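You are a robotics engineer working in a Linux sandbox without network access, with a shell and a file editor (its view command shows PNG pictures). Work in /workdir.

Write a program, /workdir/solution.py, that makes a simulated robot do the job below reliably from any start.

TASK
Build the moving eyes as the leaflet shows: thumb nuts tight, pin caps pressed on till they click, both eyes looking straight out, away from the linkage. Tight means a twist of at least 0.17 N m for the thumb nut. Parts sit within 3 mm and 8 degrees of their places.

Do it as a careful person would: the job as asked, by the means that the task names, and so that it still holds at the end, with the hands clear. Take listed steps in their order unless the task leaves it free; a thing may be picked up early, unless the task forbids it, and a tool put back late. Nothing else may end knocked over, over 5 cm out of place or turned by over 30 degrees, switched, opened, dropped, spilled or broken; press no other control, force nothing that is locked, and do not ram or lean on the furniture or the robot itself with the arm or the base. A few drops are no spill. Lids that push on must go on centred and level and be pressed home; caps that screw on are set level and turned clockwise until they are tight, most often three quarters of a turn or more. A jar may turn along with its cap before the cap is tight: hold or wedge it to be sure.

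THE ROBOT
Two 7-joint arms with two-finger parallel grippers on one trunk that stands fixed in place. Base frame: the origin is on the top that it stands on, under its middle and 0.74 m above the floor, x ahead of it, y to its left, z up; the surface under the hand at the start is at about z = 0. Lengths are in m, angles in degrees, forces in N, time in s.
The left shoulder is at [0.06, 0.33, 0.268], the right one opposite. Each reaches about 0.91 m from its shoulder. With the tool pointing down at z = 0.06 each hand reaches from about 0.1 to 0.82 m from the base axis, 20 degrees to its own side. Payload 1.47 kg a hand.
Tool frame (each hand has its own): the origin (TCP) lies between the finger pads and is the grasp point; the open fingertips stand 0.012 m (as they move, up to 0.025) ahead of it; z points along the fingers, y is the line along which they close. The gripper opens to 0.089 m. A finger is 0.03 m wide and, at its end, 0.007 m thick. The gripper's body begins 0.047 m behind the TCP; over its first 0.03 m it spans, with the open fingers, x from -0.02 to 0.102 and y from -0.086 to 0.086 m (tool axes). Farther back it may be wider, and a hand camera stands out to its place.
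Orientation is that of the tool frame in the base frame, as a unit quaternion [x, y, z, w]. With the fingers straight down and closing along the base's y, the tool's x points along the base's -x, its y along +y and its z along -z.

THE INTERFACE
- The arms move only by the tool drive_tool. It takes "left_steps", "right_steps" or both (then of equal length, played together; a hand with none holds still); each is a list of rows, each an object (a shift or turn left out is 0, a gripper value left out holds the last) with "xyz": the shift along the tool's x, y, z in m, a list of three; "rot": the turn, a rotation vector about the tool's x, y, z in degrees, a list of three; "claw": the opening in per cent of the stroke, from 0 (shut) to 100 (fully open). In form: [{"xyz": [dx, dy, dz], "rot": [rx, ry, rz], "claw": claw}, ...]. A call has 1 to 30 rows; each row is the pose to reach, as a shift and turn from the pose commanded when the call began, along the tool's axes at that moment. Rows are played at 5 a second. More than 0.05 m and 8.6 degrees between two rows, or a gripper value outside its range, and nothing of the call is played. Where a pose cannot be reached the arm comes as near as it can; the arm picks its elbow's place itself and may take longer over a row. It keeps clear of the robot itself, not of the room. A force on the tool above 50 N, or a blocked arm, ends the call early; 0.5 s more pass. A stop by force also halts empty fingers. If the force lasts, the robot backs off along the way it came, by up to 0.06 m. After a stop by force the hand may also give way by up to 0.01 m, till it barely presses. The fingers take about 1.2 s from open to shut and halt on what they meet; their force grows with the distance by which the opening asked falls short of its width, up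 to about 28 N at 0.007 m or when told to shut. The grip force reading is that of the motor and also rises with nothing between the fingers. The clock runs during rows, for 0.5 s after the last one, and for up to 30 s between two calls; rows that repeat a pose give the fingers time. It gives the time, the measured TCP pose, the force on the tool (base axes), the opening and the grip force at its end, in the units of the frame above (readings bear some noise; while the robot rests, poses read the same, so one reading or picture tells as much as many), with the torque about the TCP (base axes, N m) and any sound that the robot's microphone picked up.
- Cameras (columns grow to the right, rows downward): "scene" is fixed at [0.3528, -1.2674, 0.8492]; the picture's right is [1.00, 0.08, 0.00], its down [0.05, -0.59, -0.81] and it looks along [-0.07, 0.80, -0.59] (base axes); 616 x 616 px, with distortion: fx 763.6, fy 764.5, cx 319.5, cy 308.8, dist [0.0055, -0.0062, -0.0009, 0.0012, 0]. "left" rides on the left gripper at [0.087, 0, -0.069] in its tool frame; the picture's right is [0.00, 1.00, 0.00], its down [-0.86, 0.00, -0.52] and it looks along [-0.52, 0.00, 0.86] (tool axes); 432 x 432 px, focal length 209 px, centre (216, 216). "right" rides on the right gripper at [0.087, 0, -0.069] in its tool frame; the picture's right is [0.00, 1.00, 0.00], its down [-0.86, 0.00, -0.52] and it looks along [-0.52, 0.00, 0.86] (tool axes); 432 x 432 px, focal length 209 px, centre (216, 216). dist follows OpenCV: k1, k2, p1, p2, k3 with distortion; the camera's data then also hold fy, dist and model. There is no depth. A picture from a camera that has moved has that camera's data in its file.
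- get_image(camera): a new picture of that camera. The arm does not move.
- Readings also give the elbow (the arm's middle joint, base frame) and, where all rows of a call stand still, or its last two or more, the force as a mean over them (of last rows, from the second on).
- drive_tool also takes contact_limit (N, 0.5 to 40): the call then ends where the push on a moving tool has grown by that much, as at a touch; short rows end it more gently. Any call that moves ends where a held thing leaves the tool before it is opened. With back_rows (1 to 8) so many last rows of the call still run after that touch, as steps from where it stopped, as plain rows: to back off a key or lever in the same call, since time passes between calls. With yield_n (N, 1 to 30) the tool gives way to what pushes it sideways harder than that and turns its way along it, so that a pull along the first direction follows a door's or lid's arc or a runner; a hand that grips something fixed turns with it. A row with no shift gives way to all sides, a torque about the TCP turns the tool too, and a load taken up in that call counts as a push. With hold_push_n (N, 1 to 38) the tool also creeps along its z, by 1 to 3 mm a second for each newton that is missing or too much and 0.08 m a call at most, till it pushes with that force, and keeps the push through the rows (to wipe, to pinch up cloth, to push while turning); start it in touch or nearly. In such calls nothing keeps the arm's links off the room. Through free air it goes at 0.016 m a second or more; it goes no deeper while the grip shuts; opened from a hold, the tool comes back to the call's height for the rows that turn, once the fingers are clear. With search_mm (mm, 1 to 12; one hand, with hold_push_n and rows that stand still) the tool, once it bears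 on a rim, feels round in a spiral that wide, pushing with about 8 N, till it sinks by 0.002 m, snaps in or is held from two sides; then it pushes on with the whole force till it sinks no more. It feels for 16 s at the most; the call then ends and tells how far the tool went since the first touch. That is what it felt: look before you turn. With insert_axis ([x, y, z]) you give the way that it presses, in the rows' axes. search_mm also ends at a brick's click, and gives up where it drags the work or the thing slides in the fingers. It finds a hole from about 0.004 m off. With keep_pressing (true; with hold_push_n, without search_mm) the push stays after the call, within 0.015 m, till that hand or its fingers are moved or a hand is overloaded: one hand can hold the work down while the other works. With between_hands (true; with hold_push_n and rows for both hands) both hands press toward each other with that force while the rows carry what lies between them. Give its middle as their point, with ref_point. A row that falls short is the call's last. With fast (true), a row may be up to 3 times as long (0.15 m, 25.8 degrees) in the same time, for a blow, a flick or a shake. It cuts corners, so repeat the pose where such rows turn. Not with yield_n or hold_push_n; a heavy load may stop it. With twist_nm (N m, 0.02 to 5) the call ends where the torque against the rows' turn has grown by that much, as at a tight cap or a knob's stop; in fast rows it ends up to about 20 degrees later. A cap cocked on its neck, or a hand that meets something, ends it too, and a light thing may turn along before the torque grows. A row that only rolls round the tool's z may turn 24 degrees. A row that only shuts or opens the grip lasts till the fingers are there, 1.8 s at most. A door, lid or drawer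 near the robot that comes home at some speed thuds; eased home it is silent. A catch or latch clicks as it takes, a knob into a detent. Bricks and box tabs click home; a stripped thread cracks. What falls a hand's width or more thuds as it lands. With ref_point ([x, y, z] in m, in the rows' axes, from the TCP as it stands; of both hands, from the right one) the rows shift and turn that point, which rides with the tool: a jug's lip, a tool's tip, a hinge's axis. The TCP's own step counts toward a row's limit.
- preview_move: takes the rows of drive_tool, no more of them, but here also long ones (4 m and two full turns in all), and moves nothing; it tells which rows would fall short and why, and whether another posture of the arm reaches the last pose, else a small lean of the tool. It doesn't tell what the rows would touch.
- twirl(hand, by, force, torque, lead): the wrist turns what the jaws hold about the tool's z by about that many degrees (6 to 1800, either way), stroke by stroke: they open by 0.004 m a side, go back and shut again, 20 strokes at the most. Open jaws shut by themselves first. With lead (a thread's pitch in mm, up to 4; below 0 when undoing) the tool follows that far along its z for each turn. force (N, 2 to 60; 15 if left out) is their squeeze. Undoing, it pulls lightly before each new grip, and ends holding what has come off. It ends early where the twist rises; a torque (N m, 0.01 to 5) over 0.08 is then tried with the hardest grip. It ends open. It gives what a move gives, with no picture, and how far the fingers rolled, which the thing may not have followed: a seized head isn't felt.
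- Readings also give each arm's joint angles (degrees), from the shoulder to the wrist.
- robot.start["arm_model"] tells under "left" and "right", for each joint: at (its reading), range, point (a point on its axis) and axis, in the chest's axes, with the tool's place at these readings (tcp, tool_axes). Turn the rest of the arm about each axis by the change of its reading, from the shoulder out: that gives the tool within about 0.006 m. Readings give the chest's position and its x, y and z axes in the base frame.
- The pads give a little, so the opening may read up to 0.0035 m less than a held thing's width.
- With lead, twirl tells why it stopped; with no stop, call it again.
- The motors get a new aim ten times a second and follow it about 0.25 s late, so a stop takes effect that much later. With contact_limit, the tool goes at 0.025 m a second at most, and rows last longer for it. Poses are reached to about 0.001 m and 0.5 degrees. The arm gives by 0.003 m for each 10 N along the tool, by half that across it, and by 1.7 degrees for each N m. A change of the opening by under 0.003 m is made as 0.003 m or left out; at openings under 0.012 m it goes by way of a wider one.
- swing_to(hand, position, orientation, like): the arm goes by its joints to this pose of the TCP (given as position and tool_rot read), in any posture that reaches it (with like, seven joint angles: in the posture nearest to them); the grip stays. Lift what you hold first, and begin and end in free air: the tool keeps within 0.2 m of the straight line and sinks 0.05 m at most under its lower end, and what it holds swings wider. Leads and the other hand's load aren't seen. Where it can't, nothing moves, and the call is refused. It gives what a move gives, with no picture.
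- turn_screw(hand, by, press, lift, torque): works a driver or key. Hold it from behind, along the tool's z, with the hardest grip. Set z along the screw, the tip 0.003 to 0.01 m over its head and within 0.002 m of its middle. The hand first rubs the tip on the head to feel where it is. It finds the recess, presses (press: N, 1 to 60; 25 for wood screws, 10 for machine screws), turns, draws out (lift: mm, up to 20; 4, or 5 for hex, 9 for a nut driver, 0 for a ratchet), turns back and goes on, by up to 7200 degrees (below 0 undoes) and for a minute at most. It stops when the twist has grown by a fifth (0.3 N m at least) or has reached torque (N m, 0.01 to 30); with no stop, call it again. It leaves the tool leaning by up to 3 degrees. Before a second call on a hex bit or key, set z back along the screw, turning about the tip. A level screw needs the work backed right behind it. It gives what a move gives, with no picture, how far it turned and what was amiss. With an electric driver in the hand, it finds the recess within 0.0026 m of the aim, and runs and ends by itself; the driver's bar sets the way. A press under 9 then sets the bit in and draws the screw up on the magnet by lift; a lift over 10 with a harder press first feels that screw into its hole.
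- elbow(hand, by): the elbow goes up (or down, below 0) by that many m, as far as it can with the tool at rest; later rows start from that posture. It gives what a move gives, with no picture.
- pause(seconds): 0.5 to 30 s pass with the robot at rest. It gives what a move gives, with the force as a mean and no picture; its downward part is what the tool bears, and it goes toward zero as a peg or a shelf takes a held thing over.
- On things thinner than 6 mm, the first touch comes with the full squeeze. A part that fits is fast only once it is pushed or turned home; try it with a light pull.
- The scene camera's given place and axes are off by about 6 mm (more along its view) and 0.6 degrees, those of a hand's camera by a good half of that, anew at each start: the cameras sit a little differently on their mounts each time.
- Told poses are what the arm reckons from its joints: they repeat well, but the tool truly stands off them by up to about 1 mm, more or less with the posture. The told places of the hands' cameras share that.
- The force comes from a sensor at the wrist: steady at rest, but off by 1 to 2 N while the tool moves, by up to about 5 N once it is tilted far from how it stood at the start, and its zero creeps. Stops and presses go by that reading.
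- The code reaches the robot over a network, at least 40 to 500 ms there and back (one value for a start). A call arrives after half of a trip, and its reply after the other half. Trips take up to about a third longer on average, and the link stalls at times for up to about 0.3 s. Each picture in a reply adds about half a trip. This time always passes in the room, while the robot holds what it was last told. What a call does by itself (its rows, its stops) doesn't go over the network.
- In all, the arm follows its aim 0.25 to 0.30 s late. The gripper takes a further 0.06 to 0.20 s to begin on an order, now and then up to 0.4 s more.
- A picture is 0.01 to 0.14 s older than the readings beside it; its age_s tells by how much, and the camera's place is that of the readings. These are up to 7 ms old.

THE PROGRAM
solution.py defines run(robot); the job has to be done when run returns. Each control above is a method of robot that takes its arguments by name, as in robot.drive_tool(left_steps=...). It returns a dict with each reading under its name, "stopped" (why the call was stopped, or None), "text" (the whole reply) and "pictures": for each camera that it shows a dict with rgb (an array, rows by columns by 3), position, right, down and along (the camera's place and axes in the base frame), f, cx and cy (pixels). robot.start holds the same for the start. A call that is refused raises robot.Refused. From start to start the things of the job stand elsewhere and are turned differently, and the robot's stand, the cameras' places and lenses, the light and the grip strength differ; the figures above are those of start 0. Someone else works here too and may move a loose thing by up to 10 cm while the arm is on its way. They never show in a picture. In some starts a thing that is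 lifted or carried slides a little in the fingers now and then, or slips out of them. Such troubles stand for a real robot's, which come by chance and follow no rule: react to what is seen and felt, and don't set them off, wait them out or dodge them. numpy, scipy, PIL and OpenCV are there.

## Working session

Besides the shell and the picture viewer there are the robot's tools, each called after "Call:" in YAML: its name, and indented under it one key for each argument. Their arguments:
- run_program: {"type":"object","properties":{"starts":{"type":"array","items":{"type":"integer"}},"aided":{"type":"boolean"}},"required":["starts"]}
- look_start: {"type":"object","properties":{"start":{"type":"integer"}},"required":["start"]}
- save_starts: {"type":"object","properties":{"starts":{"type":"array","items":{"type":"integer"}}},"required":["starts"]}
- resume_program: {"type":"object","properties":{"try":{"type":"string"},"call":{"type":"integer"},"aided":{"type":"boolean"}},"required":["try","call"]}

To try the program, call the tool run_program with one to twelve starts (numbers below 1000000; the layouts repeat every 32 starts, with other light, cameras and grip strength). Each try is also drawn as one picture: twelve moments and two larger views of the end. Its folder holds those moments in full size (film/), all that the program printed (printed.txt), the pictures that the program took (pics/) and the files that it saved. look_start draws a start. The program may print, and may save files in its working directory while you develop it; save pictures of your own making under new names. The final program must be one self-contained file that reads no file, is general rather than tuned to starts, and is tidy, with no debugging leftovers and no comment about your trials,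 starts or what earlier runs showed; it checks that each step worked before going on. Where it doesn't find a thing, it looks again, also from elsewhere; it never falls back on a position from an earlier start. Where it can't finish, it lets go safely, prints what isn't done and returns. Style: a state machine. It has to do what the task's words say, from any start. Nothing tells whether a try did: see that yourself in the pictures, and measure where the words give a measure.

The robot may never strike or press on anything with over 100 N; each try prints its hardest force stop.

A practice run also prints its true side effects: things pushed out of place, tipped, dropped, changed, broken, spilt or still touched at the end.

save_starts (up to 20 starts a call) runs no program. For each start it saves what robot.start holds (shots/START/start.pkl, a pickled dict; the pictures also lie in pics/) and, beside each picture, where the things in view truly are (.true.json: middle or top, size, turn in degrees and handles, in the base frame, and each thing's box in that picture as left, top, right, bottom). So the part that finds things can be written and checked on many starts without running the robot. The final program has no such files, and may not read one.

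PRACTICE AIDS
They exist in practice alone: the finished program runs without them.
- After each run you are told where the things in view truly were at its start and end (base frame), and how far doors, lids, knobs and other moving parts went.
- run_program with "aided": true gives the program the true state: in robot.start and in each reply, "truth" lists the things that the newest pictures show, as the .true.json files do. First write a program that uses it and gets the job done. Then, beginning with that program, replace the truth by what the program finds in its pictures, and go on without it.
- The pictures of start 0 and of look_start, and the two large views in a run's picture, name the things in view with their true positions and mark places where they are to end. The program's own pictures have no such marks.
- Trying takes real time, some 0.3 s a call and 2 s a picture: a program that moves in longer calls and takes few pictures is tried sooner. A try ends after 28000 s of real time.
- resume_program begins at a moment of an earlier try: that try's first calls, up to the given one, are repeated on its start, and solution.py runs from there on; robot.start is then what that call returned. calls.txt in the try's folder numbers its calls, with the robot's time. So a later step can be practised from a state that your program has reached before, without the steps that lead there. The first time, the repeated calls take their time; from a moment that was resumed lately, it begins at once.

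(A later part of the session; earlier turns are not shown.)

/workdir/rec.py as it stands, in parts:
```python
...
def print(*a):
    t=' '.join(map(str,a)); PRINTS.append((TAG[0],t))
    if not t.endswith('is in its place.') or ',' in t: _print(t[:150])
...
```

Call:
run_program:
  starts: [312,313,314,315,316,317,318,319,320,321,322,323]

```text
start 312: the program ran to its end; ended at 1294 s after 739 calls; force stops 0; side effects: none; picture: runs/052_start312/film.png
truly, at the start (base frame, m): eye drive plate middle [0.324, -0.235, 0.024], turned -130.0 degrees; white spacer middle [0.08, 0.064, 0.009], turned 86.0 degrees; blue eye lever middle [0.225, -0.012, 0.013], turned -100.0 degrees; eyeball middle [0.32, 0.204, 0.017], turned 15.0 degrees; white spacer middle [0.194, -0.163, 0.009], turned -90.0 degrees; blue eye lever middle [0.14, -0.063, 0.013], turned 48.0 degrees; eyeball middle [0.38, -0.038, 0.017], turned 158.0 degrees; gear motor middle [0.492, -0.357, 0.017], turned 60.0 degrees; motor strap middle [0.44, -0.123, 0.004], turned -40.0 degrees; orange crank wheel middle [0.651, -0.268, 0.014], turned -90.0 degrees; red tie bar middle [0.247, -0.083, 0.012], turned -115.0 degrees; green link middle [0.534, -0.174, 0.004], turned 77.0 degrees; thumb nut middle [0.507, -0.255, 0.007], turned 107.0 degrees; thumb nut middle [0.583, -0.348, 0.007], turned 97.0 degrees; pin cap middle [0.291, 0.023, 0.007], turned -110.0 degrees; pin cap middle [0.107, 0.012, 0.007], turned 19.0 degrees
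truly, at the end (base frame, m): eye drive plate middle [0.324, -0.235, 0.024], turned -131.0 degrees; white spacer middle [0.276, -0.204, 0.018], turned -33.0 degrees; blue eye lever middle [0.345, -0.157, 0.04], turned -40.0 degrees; eyeball middle [0.276, -0.203, 0.054], turned -130.0 degrees; white spacer middle [0.328, -0.143, 0.018], turned -79.0 degrees; blue eye lever middle [0.294, -0.218, 0.04], turned -39.0 degrees; eyeball middle [0.328, -0.143, 0.054], turned -130.0 degrees; gear motor middle [0.314, -0.306, 0.025], turned -131.0 degrees; motor strap middle [0.298, -0.325, 0.035], turned -41.0 degrees; orange crank wheel middle [0.33, -0.288, 0.047], turned -131.0 degrees; red tie bar middle [0.337, -0.202, 0.049], turned -130.0 degrees; green link middle [0.328, -0.241, 0.049], turned 78.0 degrees; thumb nut middle [0.275, -0.305, 0.045], turned 49.0 degrees; thumb nut middle [0.32, -0.344, 0.045], turned 57.0 degrees; pin cap middle [0.363, -0.171, 0.052], turned -139.0 degrees; pin cap middle [0.32, -0.28, 0.06], turned -64.0 degrees
The motor is in its place.
The strap is in its place.
The first nut is in its place.
The second nut is in its place.
The second nut is tight.
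The first nut is tight.
The first spacer is in its place.
The second spacer is in its place.
The first lever is in its place.
The second lever is in its place.
The crank is in its place.
The tie bar is in its place.
The link is in its place.
The first lever's cap is in its place.
The second lever's cap is in its place.
The tie bar's cap is in its place.
The crank's cap is in its place.
The first eye is in its place.
The second eye is in its place.
The moving eyes are built.

start 313: the program ran to its end; ended at 1554 s after 703 calls; force stops 0; side effects: none; picture: runs/052_start313/film.png
truly, at the start (base frame, m): eye drive plate middle [0.337, -0.129, 0.024], turned -44.0 degrees; white spacer middle [0.213, 0.159, 0.009], turned 98.0 degrees; blue eye lever middle [0.229, 0.006, 0.013], turned -157.0 degrees; eyeball middle [0.23, -0.228, 0.017], turned 61.0 degrees; white spacer middle [0.276, 0.043, 0.009], turned -137.0 degrees; blue eye lever middle [0.105, -0.21, 0.013], turned -39.0 degrees; eyeball middle [0.366, 0.257, 0.017], turned 161.0 degrees; gear motor middle [0.419, -0.443, 0.017], turned -20.0 degrees; motor strap middle [0.666, -0.19, 0.004], turned 26.0 degrees; orange crank wheel middle [0.383, -0.313, 0.014], turned 19.0 degrees; red tie bar middle [0.42, -0.008, 0.012], turned 158.0 degrees; green link middle [0.527, -0.223, 0.004], turned -48.0 degrees; thumb nut middle [0.436, -0.281, 0.007], turned -166.0 degrees; thumb nut middle [0.598, -0.327, 0.007], turned -176.0 degrees; pin cap middle [0.528, -0.123, 0.007], turned 81.0 degrees; pin cap middle [0.122, -0.143, 0.007], turned -98.0 degrees
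truly, at the end (base frame, m): eye drive plate middle [0.336, -0.129, 0.024], turned -45.0 degrees; white spacer middle [0.302, -0.175, 0.018], turned 54.0 degrees; blue eye lever middle [0.261, -0.102, 0.04], turned 45.0 degrees; eyeball middle [0.244, -0.119, 0.054], turned -45.0 degrees; white spacer middle [0.245, -0.118, 0.018], turned -156.0 degrees; blue eye lever middle [0.318, -0.158, 0.04], turned 45.0 degrees; eyeball middle [0.302, -0.174, 0.054], turned -48.0 degrees; gear motor middle [0.407, -0.145, 0.025], turned -45.0 degrees; motor strap middle [0.424, -0.161, 0.035], turned 45.0 degrees; orange crank wheel middle [0.39, -0.128, 0.047], turned -41.0 degrees; red tie bar middle [0.305, -0.114, 0.049], turned 136.0 degrees; green link middle [0.343, -0.126, 0.049], turned -17.0 degrees; thumb nut middle [0.403, -0.183, 0.045], turned -176.0 degrees; thumb nut middle [0.445, -0.141, 0.045], turned 12.0 degrees; pin cap middle [0.276, -0.086, 0.052], turned 56.0 degrees; pin cap middle [0.333, -0.142, 0.052], turned -69.0 degrees
The motor is in its place.
The strap is in its place.
The first nut is in its place.
The second nut is in its place.
The second nut is tight.
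The first nut is tight.
The first spacer is in its place.
The second spacer is in its place.
The first lever is in its place.
The second lever is in its place.
The crank is in its place.
The tie bar is in its place.
The link is in its place.
The first lever's cap is in its place.
The second lever's cap is in its place.
The tie bar's cap is in its place.
The crank's cap is in its place.
The first eye is in its place.
The second eye is in its place.
The moving eyes are built.

start 314: the program ran to its end; ended at 1623 s after 899 calls; force stops 0; side effects: none; picture: runs/052_start314/film.png
truly, at the start (base frame, m): eye drive plate middle [0.296, -0.199, 0.024], turned -90.0 degrees; white spacer middle [0.171, -0.088, 0.009], turned 73.0 degrees; blue eye lever middle [0.403, 0.143, 0.013], turned -32.0 degrees; eyeball middle [0.513, 0.103, 0.017], turned -172.0 degrees; white spacer middle [0.369, -0.031, 0.009], turned -146.0 degrees; blue eye lever middle [0.201, 0.013, 0.013], turned -160.0 degrees; eyeball middle [0.434, -0.171, 0.017], turned -21.0 degrees; gear motor middle [0.163, -0.221, 0.017], turned -113.0 degrees; motor strap middle [0.35, -0.394, 0.004], turned 63.0 degrees; orange crank wheel middle [0.261, -0.455, 0.014], turned -4.0 degrees; red tie bar middle [0.437, -0.079, 0.012], turned -82.0 degrees; green link middle [0.257, -0.359, 0.004], turned -25.0 degrees; thumb nut middle [0.445, -0.41, 0.007], turned -81.0 degrees; thumb nut middle [0.421, -0.304, 0.007], turned -92.0 degrees; pin cap middle [0.33, 0.012, 0.007], turned 96.0 degrees; pin cap middle [0.464, 0.055, 0.007], turned -13.0 degrees
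truly, at the end (base frame, m): eye drive plate middle [0.295, -0.199, 0.024], turned -90.0 degrees; white spacer middle [0.239, -0.125, 0.018], turned 86.0 degrees; blue eye lever middle [0.261, -0.126, 0.04], turned -1.0 degrees; eyeball middle [0.239, -0.126, 0.054], turned -91.0 degrees; white spacer middle [0.238, -0.206, 0.018], turned 172.0 degrees; blue eye lever middle [0.26, -0.206, 0.04], turned -1.0 degrees; eyeball middle [0.238, -0.206, 0.054], turned -91.0 degrees; gear motor middle [0.333, -0.26, 0.025], turned -91.0 degrees; motor strap middle [0.333, -0.284, 0.035], turned 180.0 degrees; orange crank wheel middle [0.334, -0.236, 0.047], turned -90.0 degrees; red tie bar middle [0.283, -0.167, 0.049], turned 89.0 degrees; green link middle [0.302, -0.201, 0.049], turned -62.0 degrees; thumb nut middle [0.363, -0.285, 0.045], turned -53.0 degrees; thumb nut middle [0.303, -0.284, 0.045], turned -170.0 degrees; pin cap middle [0.284, -0.127, 0.052], turned 75.0 degrees; pin cap middle [0.283, -0.207, 0.052], turned -58.0 degrees
The motor is in its place.
The strap is in its place.
The first nut is in its place.
second nut, carry: the part slipped out of the right hand
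The second nut is in its place.
The second nut is tight.
The first nut is tight.
The first spacer is in its place.
The second spacer is in its place.
The first lever is in its place.
The second lever is in its place.
The crank is in its place.
tie bar, carry: the part slipped out of the left hand
The tie bar is in its place.
The link is in its place.
The first lever's cap is in its place.
The second lever's cap is in its place.
The tie bar's cap is in its place.
The crank's cap is in its place.
The first eye is in its place.
The second eye is in its place.
The moving eyes are built.

start 315: the program ran to its end; ended at 1444 s after 725 calls; force stops 0; side effects: none; picture: runs/052_start315/film.png
truly, at the start (base frame, m): eye drive plate middle [0.349, -0.124, 0.024], turned -48.0 degrees; white spacer middle [0.477, -0.221, 0.009], turned 6.0 degrees; blue eye lever middle [0.144, 0.043, 0.013], turned 55.0 degrees; eyeball middle [0.286, 0.044, 0.017], turned -97.0 degrees; white spacer middle [0.137, -0.051, 0.009], turned 131.0 degrees; blue eye lever middle [0.183, -0.218, 0.013], turned -52.0 degrees; eyeball middle [0.227, 0.137, 0.017], turned 151.0 degrees; gear motor middle [0.699, -0.195, 0.017], turned 63.0 degrees; motor strap middle [0.434, -0.393, 0.004], turned 144.0 degrees; orange crank wheel middle [0.318, -0.367, 0.014], turned -41.0 degrees; red tie bar middle [0.104, -0.159, 0.012], turned -179.0 degrees; green link middle [0.571, -0.321, 0.004], turned 131.0 degrees; thumb nut middle [0.536, -0.164, 0.007], turned 115.0 degrees; thumb nut middle [0.401, -0.467, 0.007], turned -148.0 degrees; pin cap middle [0.181, -0.009, 0.007], turned 23.0 degrees; pin cap middle [0.198, -0.04, 0.007], turned -123.0 degrees
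truly, at the end (base frame, m): eye drive plate middle [0.349, -0.124, 0.024], turned -48.0 degrees; white spacer middle [0.312, -0.167, 0.018], turned -1.0 degrees; blue eye lever middle [0.33, -0.152, 0.04], turned 41.0 degrees; eyeball middle [0.259, -0.109, 0.054], turned -49.0 degrees; white spacer middle [0.259, -0.108, 0.018], turned 155.0 degrees; blue eye lever middle [0.276, -0.094, 0.04], turned 41.0 degrees; eyeball middle [0.313, -0.167, 0.054], turned -49.0 degrees; gear motor middle [0.419, -0.144, 0.026], turned -48.0 degrees; motor strap middle [0.435, -0.161, 0.035], turned -138.0 degrees; orange crank wheel middle [0.403, -0.126, 0.047], turned -48.0 degrees; red tie bar middle [0.32, -0.108, 0.049], turned 132.0 degrees; green link middle [0.357, -0.122, 0.049], turned 160.0 degrees; thumb nut middle [0.458, -0.141, 0.045], turned 15.0 degrees; thumb nut middle [0.413, -0.181, 0.046], turned 0.0 degrees; pin cap middle [0.394, -0.135, 0.06], turned -22.0 degrees; pin cap middle [0.32, -0.108, 0.06], turned -151.0 degrees
The motor is in its place.
The strap is in its place.
The first nut is in its place.
The second nut is in its place.
The second nut is tight.
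The first nut is tight.
first spacer, grasp: the spacer is not where it was
The first spacer is in its place.
The second spacer is in its place.
The first lever is in its place.
The second lever is in its place.
The crank is in its place.
The tie bar is in its place.
The link is in its place.
The first lever's cap is in its place.
The second lever's cap is in its place.
The tie bar's cap is in its place.
The crank's cap is in its place.
The first eye is in its place.
The second eye is in its place.
The moving eyes are built.

start 316: the program ran to its end; ended at 1568 s after 912 calls; force stops 0; side effects: none; picture: runs/052_start316/film.png
truly, at the start (base frame, m): eye drive plate middle [0.328, -0.209, 0.024], turned -46.0 degrees; white spacer middle [0.106, 0.049, 0.009], turned -32.0 degrees; blue eye lever middle [0.391, -0.026, 0.013], turned 114.0 degrees; eyeball middle [0.317, 0.204, 0.017], turned -78.0 degrees; white spacer middle [0.291, 0.117, 0.009], turned -146.0 degrees; blue eye lever middle [0.199, 0.09, 0.013], turned -126.0 degrees; eyeball middle [0.131, -0.064, 0.017], turned 128.0 degrees; gear motor middle [0.685, -0.234, 0.017], turned 10.0 degrees; motor strap middle [0.571, -0.313, 0.004], turned 48.0 degrees; orange crank wheel middle [0.441, -0.49, 0.014], turned 3.0 degrees; red tie bar middle [0.249, -0.026, 0.012], turned -135.0 degrees; green link middle [0.451, -0.315, 0.004], turned 79.0 degrees; thumb nut middle [0.447, -0.094, 0.007], turned -131.0 degrees; thumb nut middle [0.49, -0.139, 0.007], turned -143.0 degrees; pin cap middle [0.162, 0.126, 0.007], turned -54.0 degrees; pin cap middle [0.311, 0.052, 0.007], turned 166.0 degrees
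truly, at the end (base frame, m): eye drive plate middle [0.328, -0.209, 0.024], turned -47.0 degrees; white spacer middle [0.292, -0.253, 0.018], turned -1.0 degrees; blue eye lever middle [0.253, -0.18, 0.04], turned 45.0 degrees; eyeball middle [0.292, -0.253, 0.054], turned -46.0 degrees; white spacer middle [0.238, -0.196, 0.018], turned -180.0 degrees; blue eye lever middle [0.308, -0.238, 0.04], turned 44.0 degrees; eyeball middle [0.238, -0.196, 0.054], turned -45.0 degrees; gear motor middle [0.398, -0.227, 0.025], turned -47.0 degrees; motor strap middle [0.415, -0.244, 0.035], turned 44.0 degrees; orange crank wheel middle [0.382, -0.21, 0.047], turned -45.0 degrees; red tie bar middle [0.297, -0.193, 0.049], turned 133.0 degrees; green link middle [0.335, -0.206, 0.049], turned 161.0 degrees; thumb nut middle [0.437, -0.224, 0.045], turned -42.0 degrees; thumb nut middle [0.393, -0.266, 0.045], turned -144.0 degrees; pin cap middle [0.324, -0.222, 0.052], turned 117.0 degrees; pin cap middle [0.269, -0.164, 0.052], turned 152.0 degrees
motor, carry: the part slipped out of the right hand
The motor is in its place.
The strap is in its place.
The first nut is in its place.
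second nut, carry: the part slipped out of the right hand
second nut, set_down: the right hand has no way to [ 0.55  -0.565  0.088]
The second nut is in its place.
The second nut is tight.
The first nut is tight.
The first spacer is in its place.
The second spacer is in its place.
The first lever is in its place.
The second lever is in its place.
The crank is in its place.
The tie bar is in its place.
The link is in its place.
The first lever's cap is in its place.
second lever's cap, carry: the part slipped out of the right hand
The second lever's cap is in its place.
The tie bar's cap is in its place.
The crank's cap is in its place.
The first eye is in its place.
The second eye is in its place.
The moving eyes are built.

start 317: the program ran to its end; ended at 2073 s after 1101 calls; force stops 0; side effects: none; picture: runs/052_start317/film.png
truly, at the start (base frame, m): eye drive plate middle [0.277, 0.099, 0.024], turned -179.0 degrees; white spacer middle [0.274, -0.041, 0.009], turned 2.0 degrees; blue eye lever middle [0.34, 0.357, 0.013], turned 11.0 degrees; eyeball middle [0.497, 0.441, 0.017], turned 17.0 degrees; white spacer middle [0.206, 0.227, 0.009], turned 176.0 degrees; blue eye lever middle [0.46, 0.23, 0.013], turned 84.0 degrees; eyeball middle [0.454, 0.102, 0.017], turned -178.0 degrees; gear motor middle [0.438, -0.132, 0.017], turned 65.0 degrees; motor strap middle [0.339, -0.168, 0.004], turned -73.0 degrees; orange crank wheel middle [0.179, -0.212, 0.014], turned -45.0 degrees; red tie bar middle [0.41, 0.317, 0.012], turned -2.0 degrees; green link middle [0.186, -0.114, 0.004], turned -58.0 degrees; thumb nut middle [0.274, -0.097, 0.007], turned 151.0 degrees; thumb nut middle [0.43, -0.226, 0.007], turned -36.0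 degrees; pin cap middle [0.398, 0.212, 0.007], turned 25.0 degrees; pin cap middle [0.298, 0.213, 0.007], turned -9.0 degrees
truly, at the end (base frame, m): eye drive plate middle [0.267, 0.112, 0.024], turned 175.0 degrees; white spacer middle [0.345, 0.162, 0.018], turned 32.0 degrees; blue eye lever middle [0.264, 0.147, 0.04], turned -92.0 degrees; eyeball middle [0.345, 0.161, 0.054], turned 177.0 degrees; white spacer middle [0.265, 0.169, 0.018], turned -125.0 degrees; blue eye lever middle [0.344, 0.139, 0.04], turned -92.0 degrees; eyeball middle [0.265, 0.169, 0.054], turned 178.0 degrees; gear motor middle [0.203, 0.079, 0.025], turned 175.0 degrees; motor strap middle [0.179, 0.081, 0.035], turned -95.0 degrees; orange crank wheel middle [0.227, 0.077, 0.047], turned 174.0 degrees; red tie bar middle [0.303, 0.12, 0.049], turned -6.0 degrees; green link middle [0.266, 0.105, 0.049], turned 22.0 degrees; thumb nut middle [0.182, 0.111, 0.045], turned 167.0 degrees; thumb nut middle [0.176, 0.052, 0.045], turned -176.0 degrees; pin cap middle [0.343, 0.117, 0.052], turned -30.0 degrees; pin cap middle [0.303, 0.12, 0.06], turned -10.0 degrees
The motor is in its place.
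The strap is in its place.
The first nut is in its place.
The second nut is in its place.
The second nut is tight.
The first nut is tight.
The first spacer is in its place.
second spacer, carry: the part slipped out of the right hand
The second spacer is in its place.
The first lever is in its place.
The second lever is in its place.
The crank is in its place.
The tie bar is in its place.
The link is in its place.
first lever's cap, grasp: the pin cap is not where it was
The first lever's cap is in its place.
The second lever's cap is in its place.
The tie bar's cap is in its place.
crank's cap, grasp: the part slipped out of the right hand
crank's cap, set_down: the left hand has no way to [ 0.314 -0.158  0.027]
The crank's cap is in its place.
The first eye is in its place.
The second eye is in its place.
The moving eyes are built.

start 318: the program ran to its end; ended at 1345 s after 746 calls; force stops 0; side effects: none; picture: runs/052_start318/film.png
truly, at the start (base frame, m): eye drive plate middle [0.346, -0.142, 0.024], turned -46.0 degrees; white spacer middle [0.133, 0.075, 0.009], turned -169.0 degrees; blue eye lever middle [0.164, -0.217, 0.013], turned -60.0 degrees; eyeball middle [0.202, 0.006, 0.017], turned -127.0 degrees; white spacer middle [0.082, -0.064, 0.009], turned -81.0 degrees; blue eye lever middle [0.223, 0.113, 0.013], turned 8.0 degrees; eyeball middle [0.282, 0.039, 0.017], turned -130.0 degrees; gear motor middle [0.308, -0.34, 0.017], turned 155.0 degrees; motor strap middle [0.411, -0.326, 0.004], turned 26.0 degrees; orange crank wheel middle [0.534, -0.323, 0.014], turned -170.0 degrees; red tie bar middle [0.295, 0.275, 0.012], turned -64.0 degrees; green link middle [0.348, -0.485, 0.004], turned 60.0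 degrees; thumb nut middle [0.533, -0.239, 0.007], turned 55.0 degrees; thumb nut middle [0.594, -0.356, 0.007], turned 114.0 degrees; pin cap middle [0.495, -0.205, 0.007], turned -62.0 degrees; pin cap middle [0.175, -0.149, 0.007], turned -9.0 degrees
truly, at the end (base frame, m): eye drive plate middle [0.346, -0.142, 0.024], turned -47.0 degrees; white spacer middle [0.255, -0.129, 0.018], turned 145.0 degrees; blue eye lever middle [0.327, -0.172, 0.04], turned 42.0 degrees; eyeball middle [0.255, -0.129, 0.054], turned -49.0 degrees; white spacer middle [0.311, -0.187, 0.018], turned -56.0 degrees; blue eye lever middle [0.272, -0.114, 0.04], turned 42.0 degrees; eyeball middle [0.31, -0.187, 0.054], turned -47.0 degrees; gear motor middle [0.417, -0.16, 0.025], turned -47.0 degrees; motor strap middle [0.433, -0.177, 0.035], turned 43.0 degrees; orange crank wheel middle [0.401, -0.143, 0.047], turned -46.0 degrees; red tie bar middle [0.316, -0.128, 0.049], turned -47.0 degrees; green link middle [0.353, -0.14, 0.049], turned 162.0 degrees; thumb nut middle [0.411, -0.198, 0.045], turned 73.0 degrees; thumb nut middle [0.455, -0.157, 0.045], turned 144.0 degrees; pin cap middle [0.343, -0.156, 0.052], turned -65.0 degrees; pin cap middle [0.316, -0.128, 0.06], turned 12.0 degrees
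The motor is in its place.
The strap is in its place.
The first nut is in its place.
The second nut is in its place.
The second nut is tight.
The first nut is tight.
The first spacer is in its place.
The second spacer is in its place.
The first lever is in its place.
The second lever is in its place.
The crank is in its place.
The tie bar is in its place.
The link is in its place.
The first lever's cap is in its place.
The second lever's cap is in its place.
The tie bar's cap is in its place.
The crank's cap is in its place.
The first eye is in its place.
The second eye is in its place.
The moving eyes are built.

start 319: the program ran to its end; ended at 1267 s after 667 calls; force stops 0; side effects: none; picture: runs/052_start319/film.png
truly, at the start (base frame, m): eye drive plate middle [0.35, -0.144, 0.024], turned -45.0 degrees; white spacer middle [0.074, -0.096, 0.009], turned -160.0 degrees; blue eye lever middle [0.291, 0.178, 0.013], turned 151.0 degrees; eyeball middle [0.322, 0.08, 0.017], turned -105.0 degrees; white spacer middle [0.249, -0.037, 0.009], turned 91.0 degrees; blue eye lever middle [0.278, -0.317, 0.013], turned -83.0 degrees; eyeball middle [0.386, 0.007, 0.017], turned 107.0 degrees; gear motor middle [0.495, -0.331, 0.017], turned 148.0 degrees; motor strap middle [0.497, -0.244, 0.004], turned 110.0 degrees; orange crank wheel middle [0.486, -0.091, 0.014], turned 149.0 degrees; red tie bar middle [0.182, 0.02, 0.012], turned -52.0 degrees; green link middle [0.33, -0.454, 0.004], turned -163.0 degrees; thumb nut middle [0.667, -0.28, 0.007], turned -99.0 degrees; thumb nut middle [0.58, -0.188, 0.007], turned 133.0 degrees; pin cap middle [0.225, -0.189, 0.007], turned -19.0 degrees; pin cap middle [0.268, 0.099, 0.007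], turned 65.0 degrees
truly, at the end (base frame, m): eye drive plate middle [0.347, -0.146, 0.024], turned -47.0 degrees; white spacer middle [0.311, -0.191, 0.018], turned -138.0 degrees; blue eye lever middle [0.327, -0.176, 0.04], turned 42.0 degrees; eyeball middle [0.256, -0.133, 0.054], turned -49.0 degrees; white spacer middle [0.256, -0.133, 0.018], turned 100.0 degrees; blue eye lever middle [0.273, -0.118, 0.04], turned 41.0 degrees; eyeball middle [0.311, -0.191, 0.054], turned -48.0 degrees; gear motor middle [0.417, -0.165, 0.025], turned -47.0 degrees; motor strap middle [0.434, -0.181, 0.035], turned 43.0 degrees; orange crank wheel middle [0.401, -0.147, 0.047], turned -47.0 degrees; red tie bar middle [0.317, -0.132, 0.049], turned -47.0 degrees; green link middle [0.354, -0.143, 0.049], turned 162.0 degrees; thumb nut middle [0.455, -0.161, 0.045], turned 53.0 degrees; thumb nut middle [0.412, -0.203, 0.045], turned 134.0 degrees; pin cap middle [0.391, -0.156, 0.06], turned 5.0 degrees; pin cap middle [0.344, -0.161, 0.052], turned 30.0 degrees
The motor is in its place.
The strap is in its place.
The first nut is in its place.
The second nut is in its place.
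The second nut is tight.
The first nut is tight.
The first spacer is in its place.
The second spacer is in its place.
The first lever is in its place.
The second lever is in its place.
The crank is in its place.
The tie bar is in its place.
The link is in its place.
The first lever's cap is in its place.
The second lever's cap is in its place.
The tie bar's cap is in its place.
The crank's cap is in its place.
The first eye is in its place.
The second eye is in its place.
The moving eyes are built.

start 320: the program ran to its end; ended at 1346 s after 735 calls; force stops 0; side effects: none; picture: runs/052_start320/film.png
truly, at the start (base frame, m): eye drive plate middle [0.381, -0.175, 0.024], turned -135.0 degrees; white spacer middle [0.488, -0.27, 0.009], turned -58.0 degrees; blue eye lever middle [0.179, -0.185, 0.013], turned -145.0 degrees; eyeball middle [0.183, -0.055, 0.017], turned 155.0 degrees; blue eye lever middle [0.245, 0.13, 0.013], turned -125.0 degrees; eyeball middle [0.244, 0.042, 0.017], turned -54.0 degrees; gear motor middle [0.477, -0.338, 0.017], turned -33.0 degrees; motor strap middle [0.286, -0.379, 0.004], turned -114.0 degrees; orange crank wheel middle [0.557, -0.298, 0.014], turned -108.0 degrees; red tie bar middle [0.165, 0.056, 0.012], turned 49.0 degrees; green link middle [0.573, -0.221, 0.004], turned -27.0 degrees; thumb nut middle [0.405, -0.476, 0.007], turned 68.0 degrees; thumb nut middle [0.71, -0.111, 0.007], turned 164.0 degrees; pin cap middle [0.077, 0.057, 0.007], turned 15.0 degrees; pin cap middle [0.189, 0.01, 0.007], turned 54.0 degrees; pin cap middle [0.381, -0.388, 0.007], turned -23.0 degrees
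truly, at the end (base frame, m): eye drive plate middle [0.38, -0.177, 0.024], turned -134.0 degrees; white spacer middle [0.391, -0.085, 0.018], turned -32.0 degrees; blue eye lever middle [0.407, -0.101, 0.04], turned -44.0 degrees; eyeball middle [0.391, -0.085, 0.054], turned -134.0 degrees; white spacer middle [0.334, -0.143, 0.018], turned 111.0 degrees; blue eye lever middle [0.351, -0.158, 0.04], turned -44.0 degrees; eyeball middle [0.335, -0.142, 0.054], turned -134.0 degrees; gear motor middle [0.365, -0.247, 0.025], turned -135.0 degrees; motor strap middle [0.349, -0.265, 0.035], turned -44.0 degrees; orange crank wheel middle [0.382, -0.23, 0.047], turned -137.0 degrees; red tie bar middle [0.395, -0.145, 0.049], turned 46.0 degrees; green link middle [0.384, -0.183, 0.049], turned -106.0 degrees; thumb nut middle [0.327, -0.244, 0.045], turned 102.0 degrees; thumb nut middle [0.37, -0.286, 0.045], turned -110.0 degrees; pin cap middle [0.373, -0.22, 0.06], turned 175.0 degrees; pin cap middle [0.423, -0.116, 0.052], turned 7.0 degrees
The motor is in its place.
The strap is in its place.
The first nut is in its place.
The second nut is in its place.
The second nut is tight.
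The first nut is tight.
The first spacer is in its place.
The second spacer is in its place.
The first lever is in its place.
The second lever is in its place.
The crank is in its place.
The tie bar is in its place.
The link is in its place.
The first lever's cap is in its place.
The second lever's cap is in its place.
The tie bar's cap is in its place.
The crank's cap is in its place.
The first eye is in its place.
The second eye is in its place.
The moving eyes are built.

start 321: the program ran to its end; ended at 1365 s after 809 calls; force stops 0; side effects: none; picture: runs/052_start321/film.png
truly, at the start (base frame, m): eye drive plate middle [0.35, -0.144, 0.024], turned -45.0 degrees; white spacer middle [0.187, 0.009, 0.009], turned 86.0 degrees; blue eye lever middle [0.133, -0.177, 0.013], turned 81.0 degrees; eyeball middle [0.241, -0.237, 0.017], turned 172.0 degrees; white spacer middle [0.295, 0.107, 0.009], turned -140.0 degrees; blue eye lever middle [0.111, -0.074, 0.013], turned 62.0 degrees; eyeball middle [0.258, 0.037, 0.017], turned 115.0 degrees; gear motor middle [0.568, -0.303, 0.017], turned 22.0 degrees; motor strap middle [0.609, -0.2, 0.004], turned -41.0 degrees; orange crank wheel middle [0.242, -0.358, 0.014], turned 56.0 degrees; red tie bar middle [0.14, 0.075, 0.012], turned -125.0 degrees; green link middle [0.458, -0.056, 0.004], turned -81.0 degrees; thumb nut middle [0.481, -0.239, 0.007], turned -3.0 degrees; thumb nut middle [0.499, -0.348, 0.007], turned -10.0 degrees; pin cap middle [0.357, 0.067, 0.007], turned -130.0 degrees; pin cap middle [0.167, 0.209, 0.007], turned -164.0 degrees
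truly, at the end (base frame, m): eye drive plate middle [0.349, -0.145, 0.024], turned -45.0 degrees; white spacer middle [0.258, -0.132, 0.018], turned 83.0 degrees; blue eye lever middle [0.274, -0.116, 0.04], turned 47.0 degrees; eyeball middle [0.315, -0.19, 0.054], turned -43.0 degrees; white spacer middle [0.314, -0.19, 0.018], turned -155.0 degrees; blue eye lever middle [0.33, -0.173, 0.04], turned 47.0 degrees; eyeball middle [0.259, -0.133, 0.054], turned -44.0 degrees; gear motor middle [0.42, -0.161, 0.025], turned -45.0 degrees; motor strap middle [0.437, -0.177, 0.035], turned -135.0 degrees; orange crank wheel middle [0.403, -0.144, 0.047], turned -50.0 degrees; red tie bar middle [0.318, -0.129, 0.049], turned 134.0 degrees; green link middle [0.356, -0.141, 0.049], turned -18.0 degrees; thumb nut middle [0.458, -0.157, 0.045], turned 146.0 degrees; thumb nut middle [0.416, -0.199, 0.045], turned 9.0 degrees; pin cap middle [0.289, -0.1, 0.052], turned 169.0 degrees; pin cap middle [0.318, -0.129, 0.06], turned 140.0 degrees
The motor is in its place.
The strap is in its place.
first nut, grasp: the part slipped out of the right hand
The first nut is in its place.
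The second nut is in its place.
The second nut is tight.
The first nut is tight.
The first spacer is in its place.
The second spacer is in its place.
first lever, insert: the eye lever does not go down
The first lever is in its place.
The second lever is in its place.
The crank is in its place.
The tie bar is in its place.
The link is in its place.
The first lever's cap is in its place.
The second lever's cap is in its place.
The tie bar's cap is in its place.
The crank's cap is in its place.
The first eye is in its place.
The second eye is in its place.
The moving eyes are built.

start 322: the program ran to its end; ended at 1457 s after 704 calls; force stops 0; side effects: none; picture: runs/052_start322/film.png
truly, at the start (base frame, m): eye drive plate middle [0.327, -0.149, 0.024], turned -42.0 degrees; white spacer middle [0.498, -0.186, 0.009], turned 24.0 degrees; blue eye lever middle [0.402, -0.019, 0.013], turned -97.0 degrees; eyeball middle [0.281, 0.096, 0.017], turned 28.0 degrees; white spacer middle [0.211, 0.159, 0.009], turned -47.0 degrees; blue eye lever middle [0.1, -0.174, 0.013], turned 101.0 degrees; eyeball middle [0.173, 0.061, 0.017], turned 150.0 degrees; gear motor middle [0.499, -0.441, 0.017], turned -152.0 degrees; motor strap middle [0.562, -0.317, 0.004], turned 174.0 degrees; orange crank wheel middle [0.176, -0.242, 0.014], turned -2.0 degrees; red tie bar middle [0.138, 0.165, 0.012], turned -40.0 degrees; green link middle [0.711, -0.222, 0.004], turned -45.0 degrees; thumb nut middle [0.306, -0.354, 0.007], turned -58.0 degrees; thumb nut middle [0.492, -0.249, 0.007], turned 58.0 degrees; pin cap middle [0.362, 0.061, 0.007], turned 80.0 degrees; pin cap middle [0.155, -0.105, 0.007], turned 177.0 degrees
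truly, at the end (base frame, m): eye drive plate middle [0.326, -0.149, 0.024], turned -42.0 degrees; white spacer middle [0.235, -0.142, 0.018], turned -7.0 degrees; blue eye lever middle [0.25, -0.125, 0.04], turned 47.0 degrees; eyeball middle [0.234, -0.142, 0.054], turned -43.0 degrees; white spacer middle [0.294, -0.196, 0.018], turned -94.0 degrees; blue eye lever middle [0.309, -0.179, 0.04], turned 48.0 degrees; eyeball middle [0.293, -0.196, 0.054], turned -43.0 degrees; gear motor middle [0.398, -0.161, 0.025], turned -43.0 degrees; motor strap middle [0.415, -0.177, 0.035], turned -132.0 degrees; orange crank wheel middle [0.38, -0.145, 0.047], turned -40.0 degrees; red tie bar middle [0.294, -0.135, 0.049], turned -42.0 degrees; green link middle [0.333, -0.145, 0.049], turned -14.0 degrees; thumb nut middle [0.435, -0.156, 0.045], turned 89.0 degrees; thumb nut middle [0.395, -0.2, 0.045], turned 76.0 degrees; pin cap middle [0.294, -0.135, 0.06], turned 29.0 degrees; pin cap middle [0.372, -0.155, 0.06], turned -153.0 degrees
The motor is in its place.
The strap is in its place.
The first nut is in its place.
The second nut is in its place.
The second nut is tight.
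The first nut is tight.
The first spacer is in its place.
The second spacer is in its place.
The first lever is in its place.
The second lever is in its place.
The crank is in its place.
tie bar, grasp: the tie bar is not where it was
The tie bar is in its place.
The link is in its place.
The first lever's cap is in its place.
The second lever's cap is in its place.
The tie bar's cap is in its place.
The crank's cap is in its place.
The first eye is in its place.
The second eye is in its place.
The moving eyes are built.

start 323: the program ran to its end; ended at 1208 s after 703 calls; force stops 0; side effects: none; picture: runs/052_start323/film.png
truly, at the start (base frame, m): eye drive plate middle [0.35, -0.144, 0.024], turned -45.0 degrees; white spacer middle [0.189, 0.087, 0.009], turned -19.0 degrees; blue eye lever middle [0.35, 0.235, 0.013], turned -12.0 degrees; eyeball middle [0.091, -0.113, 0.017], turned -4.0 degrees; white spacer middle [0.199, -0.156, 0.009], turned 161.0 degrees; blue eye lever middle [0.209, -0.025, 0.013], turned -141.0 degrees; eyeball middle [0.378, 0.012, 0.017], turned 47.0 degrees; gear motor middle [0.313, -0.365, 0.017], turned -49.0 degrees; motor strap middle [0.19, -0.268, 0.004], turned 133.0 degrees; orange crank wheel middle [0.61, -0.295, 0.014], turned -54.0 degrees; red tie bar middle [0.151, -0.078, 0.012], turned -64.0 degrees; green link middle [0.542, -0.123, 0.004], turned 147.0 degrees; thumb nut middle [0.57, -0.219, 0.007], turned -101.0 degrees; thumb nut middle [0.477, -0.234, 0.007], turned 102.0 degrees; pin cap middle [0.269, 0.001, 0.007], turned -174.0 degrees; pin cap middle [0.247, 0.187, 0.007], turned 173.0 degrees
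truly, at the end (base frame, m): eye drive plate middle [0.348, -0.146, 0.024], turned -46.0 degrees; white spacer middle [0.313, -0.19, 0.018], turned -67.0 degrees; blue eye lever middle [0.33, -0.175, 0.04], turned 42.0 degrees; eyeball middle [0.313, -0.191, 0.054], turned -48.0 degrees; white spacer middle [0.257, -0.133, 0.018], turned 172.0 degrees; blue eye lever middle [0.274, -0.118, 0.04], turned 43.0 degrees; eyeball middle [0.258, -0.133, 0.054], turned -48.0 degrees; gear motor middle [0.419, -0.163, 0.026], turned -46.0 degrees; motor strap middle [0.436, -0.181, 0.035], turned 44.0 degrees; orange crank wheel middle [0.403, -0.145, 0.047], turned -45.0 degrees; red tie bar middle [0.318, -0.131, 0.049], turned -46.0 degrees; green link middle [0.356, -0.143, 0.049], turned -17.0 degrees; thumb nut middle [0.457, -0.16, 0.045], turned 179.0 degrees; thumb nut middle [0.414, -0.201, 0.046], turned 176.0 degrees; pin cap middle [0.291, -0.103, 0.052], turned -177.0 degrees; pin cap middle [0.318, -0.131, 0.06], turned 155.0 degrees
The motor is in its place.
The strap is in its place.
The first nut is in its place.
The second nut is in its place.
The second nut is tight.
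The first nut is tight.
The first spacer is in its place.
The second spacer is in its place.
The first lever is in its place.
The second lever is in its place.
The crank is in its place.
The tie bar is in its place.
The link is in its place.
The first lever's cap is in its place.
The second lever's cap is in its place.
The tie bar's cap is in its place.
The crank's cap is in its place.
The first eye is in its place.
The second eye is in its place.
The moving eyes are built.
```

```bash
cd /workdir; cmp solution.py runs/052_start323/solution.py && echo same-file; cat > d87.py <<'E'
import sys,glob,numpy as np,cv2
tiles=[]
for d in sorted(glob.glob(sys.argv[1]))[int(sys.argv[2]):int(sys.argv[3])]:
    ps=sorted(glob.glob(d+'/pics/*_left.png')+glob.glob(d+'/pics/*_right.png'),key=lambda p:int(p.split('/')[-1].split('_')[0]))
    print(d,len(ps),[p.split('/')[-1] for p in ps[-3:]])
    for p in ps[-2:]:
        im=cv2.convertScaleAbs(cv2.imread(p)[:380],alpha=1.35); cv2.putText(im,d[-3:],(5,25),0,0.8,(0,255,255),2); tiles.append(im)
cv2.imwrite(sys.argv[4],np.vstack([np.hstack(tiles[i:i+4]) for i in range(0,len(tiles),4)]))
E
python3 d87.py 'runs/052_start*' 0 6 tmp/a.png; python3 d87.py 'runs/052_start*' 6 12 tmp/b.png
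```

```text
same-file
runs/052_start312 148 ['790_right.png', '793_right.png', '797_right.png']
runs/052_start313 144 ['755_right.png', '759_right.png', '763_right.png']
runs/052_start314 174 ['950_left.png', '954_left.png', '958_left.png']
runs/052_start315 149 ['775_right.png', '779_right.png', '783_right.png']
runs/052_start316 180 ['966_right.png', '970_right.png', '974_right.png']
runs/052_start317 224 ['1158_right.png', '1161_right.png', '1165_right.png']
runs/052_start318 149 ['798_left.png', '802_left.png', '805_left.png']
runs/052_start319 141 ['713_left.png', '717_left.png', '720_left.png']
runs/052_start320 151 ['785_right.png', '788_right.png', '792_right.png']
runs/052_start321 169 ['857_left.png', '861_left.png', '865_left.png']
runs/052_start322 146 ['756_left.png', '760_left.png', '763_left.png']
runs/052_start323 143 ['752_left.png', '757_left.png', '760_left.png']
```

View /workdir/tmp/a.png

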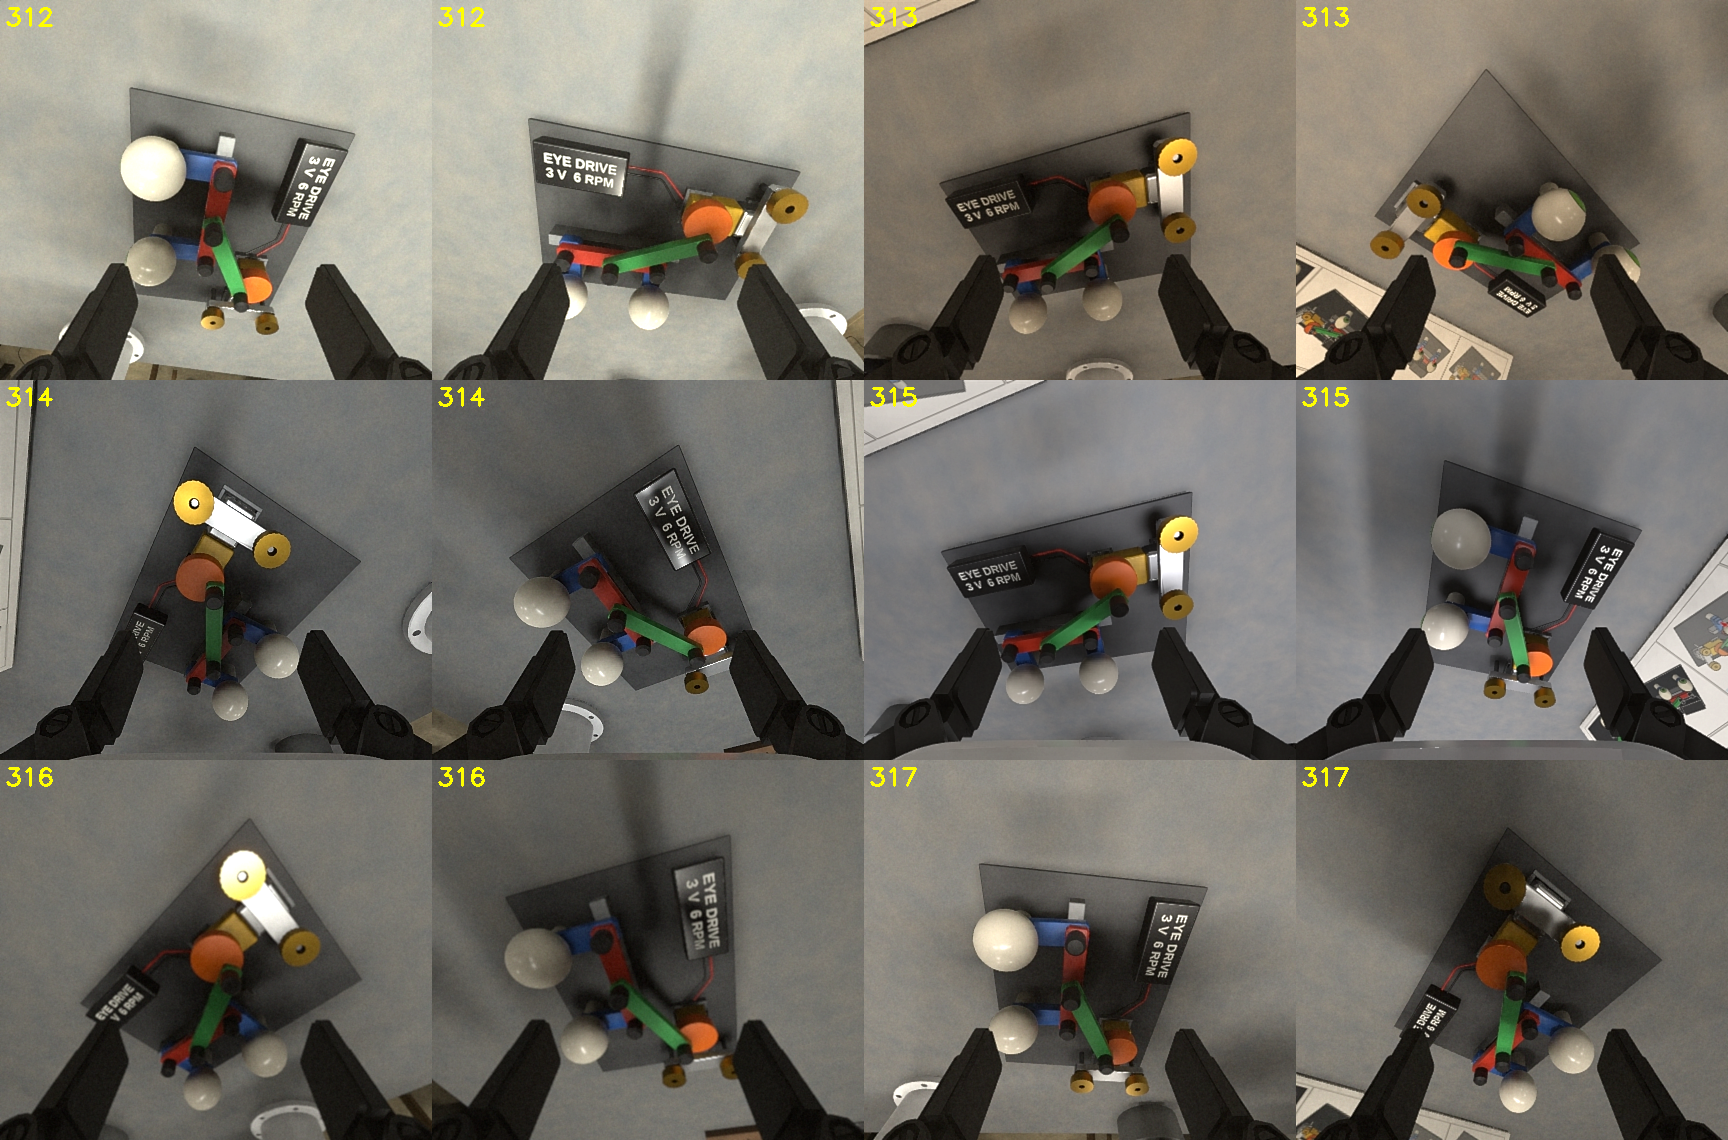

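View /workdir/tmp/b.png

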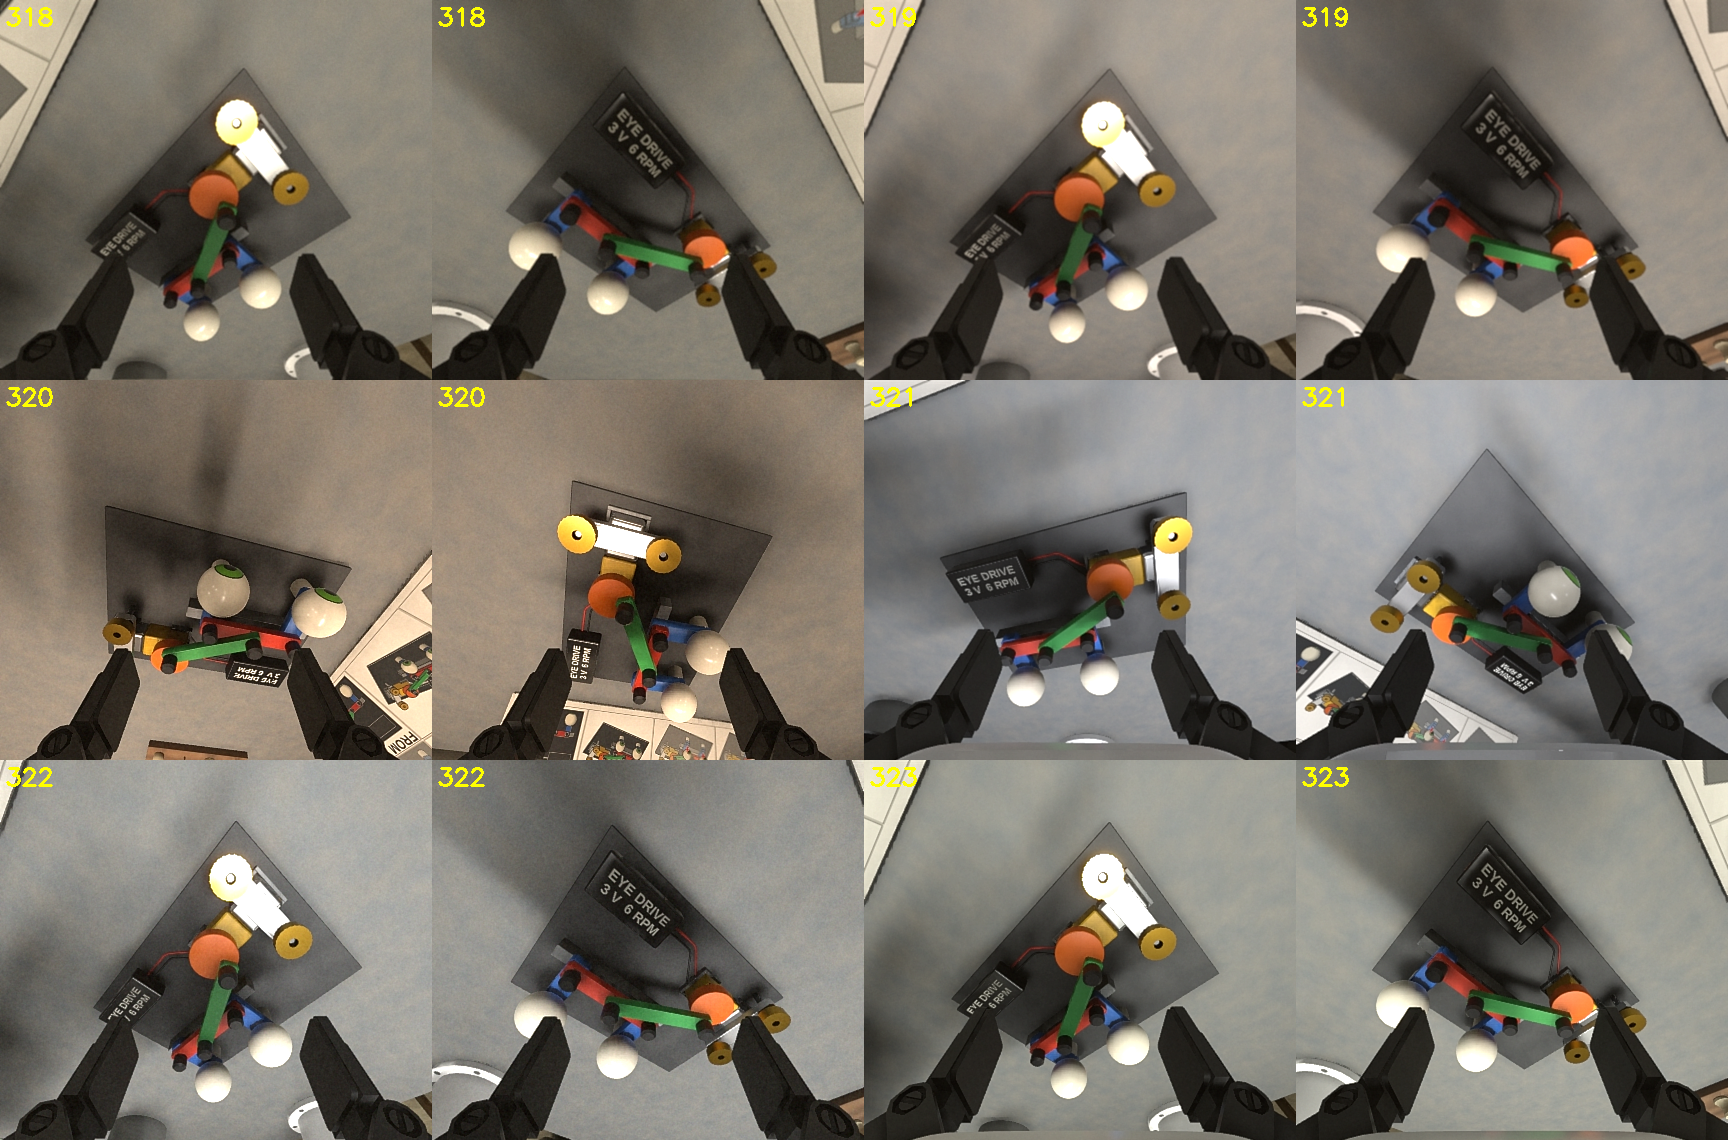

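```bash
cd /workdir; python3 - <<'E'
import glob,cv2,numpy as np
t=[]
for d in sorted(glob.glob('runs/052_start*')):
    im=cv2.resize(cv2.imread(sorted(glob.glob(d+'/film/*.png'))[-1]),(320,320),interpolation=cv2.INTER_AREA); cv2.putText(im,d[-3:],(5,25),0,0.8,(0,255,255),2); t.append(im)
cv2.imwrite('tmp/a.png',np.vstack([np.hstack(t[i:i+4]) for i in range(0,12,4)]))
E
cat runs/052_start*/printed.txt | grep -c 'slipped'; grep -l slipped runs/052_start*/printed.txt | wc -l; cat runs/052_start*/printed.txt | grep -c -E 'did not click|Giving up|Not done'
```

```text
8
4
0
```

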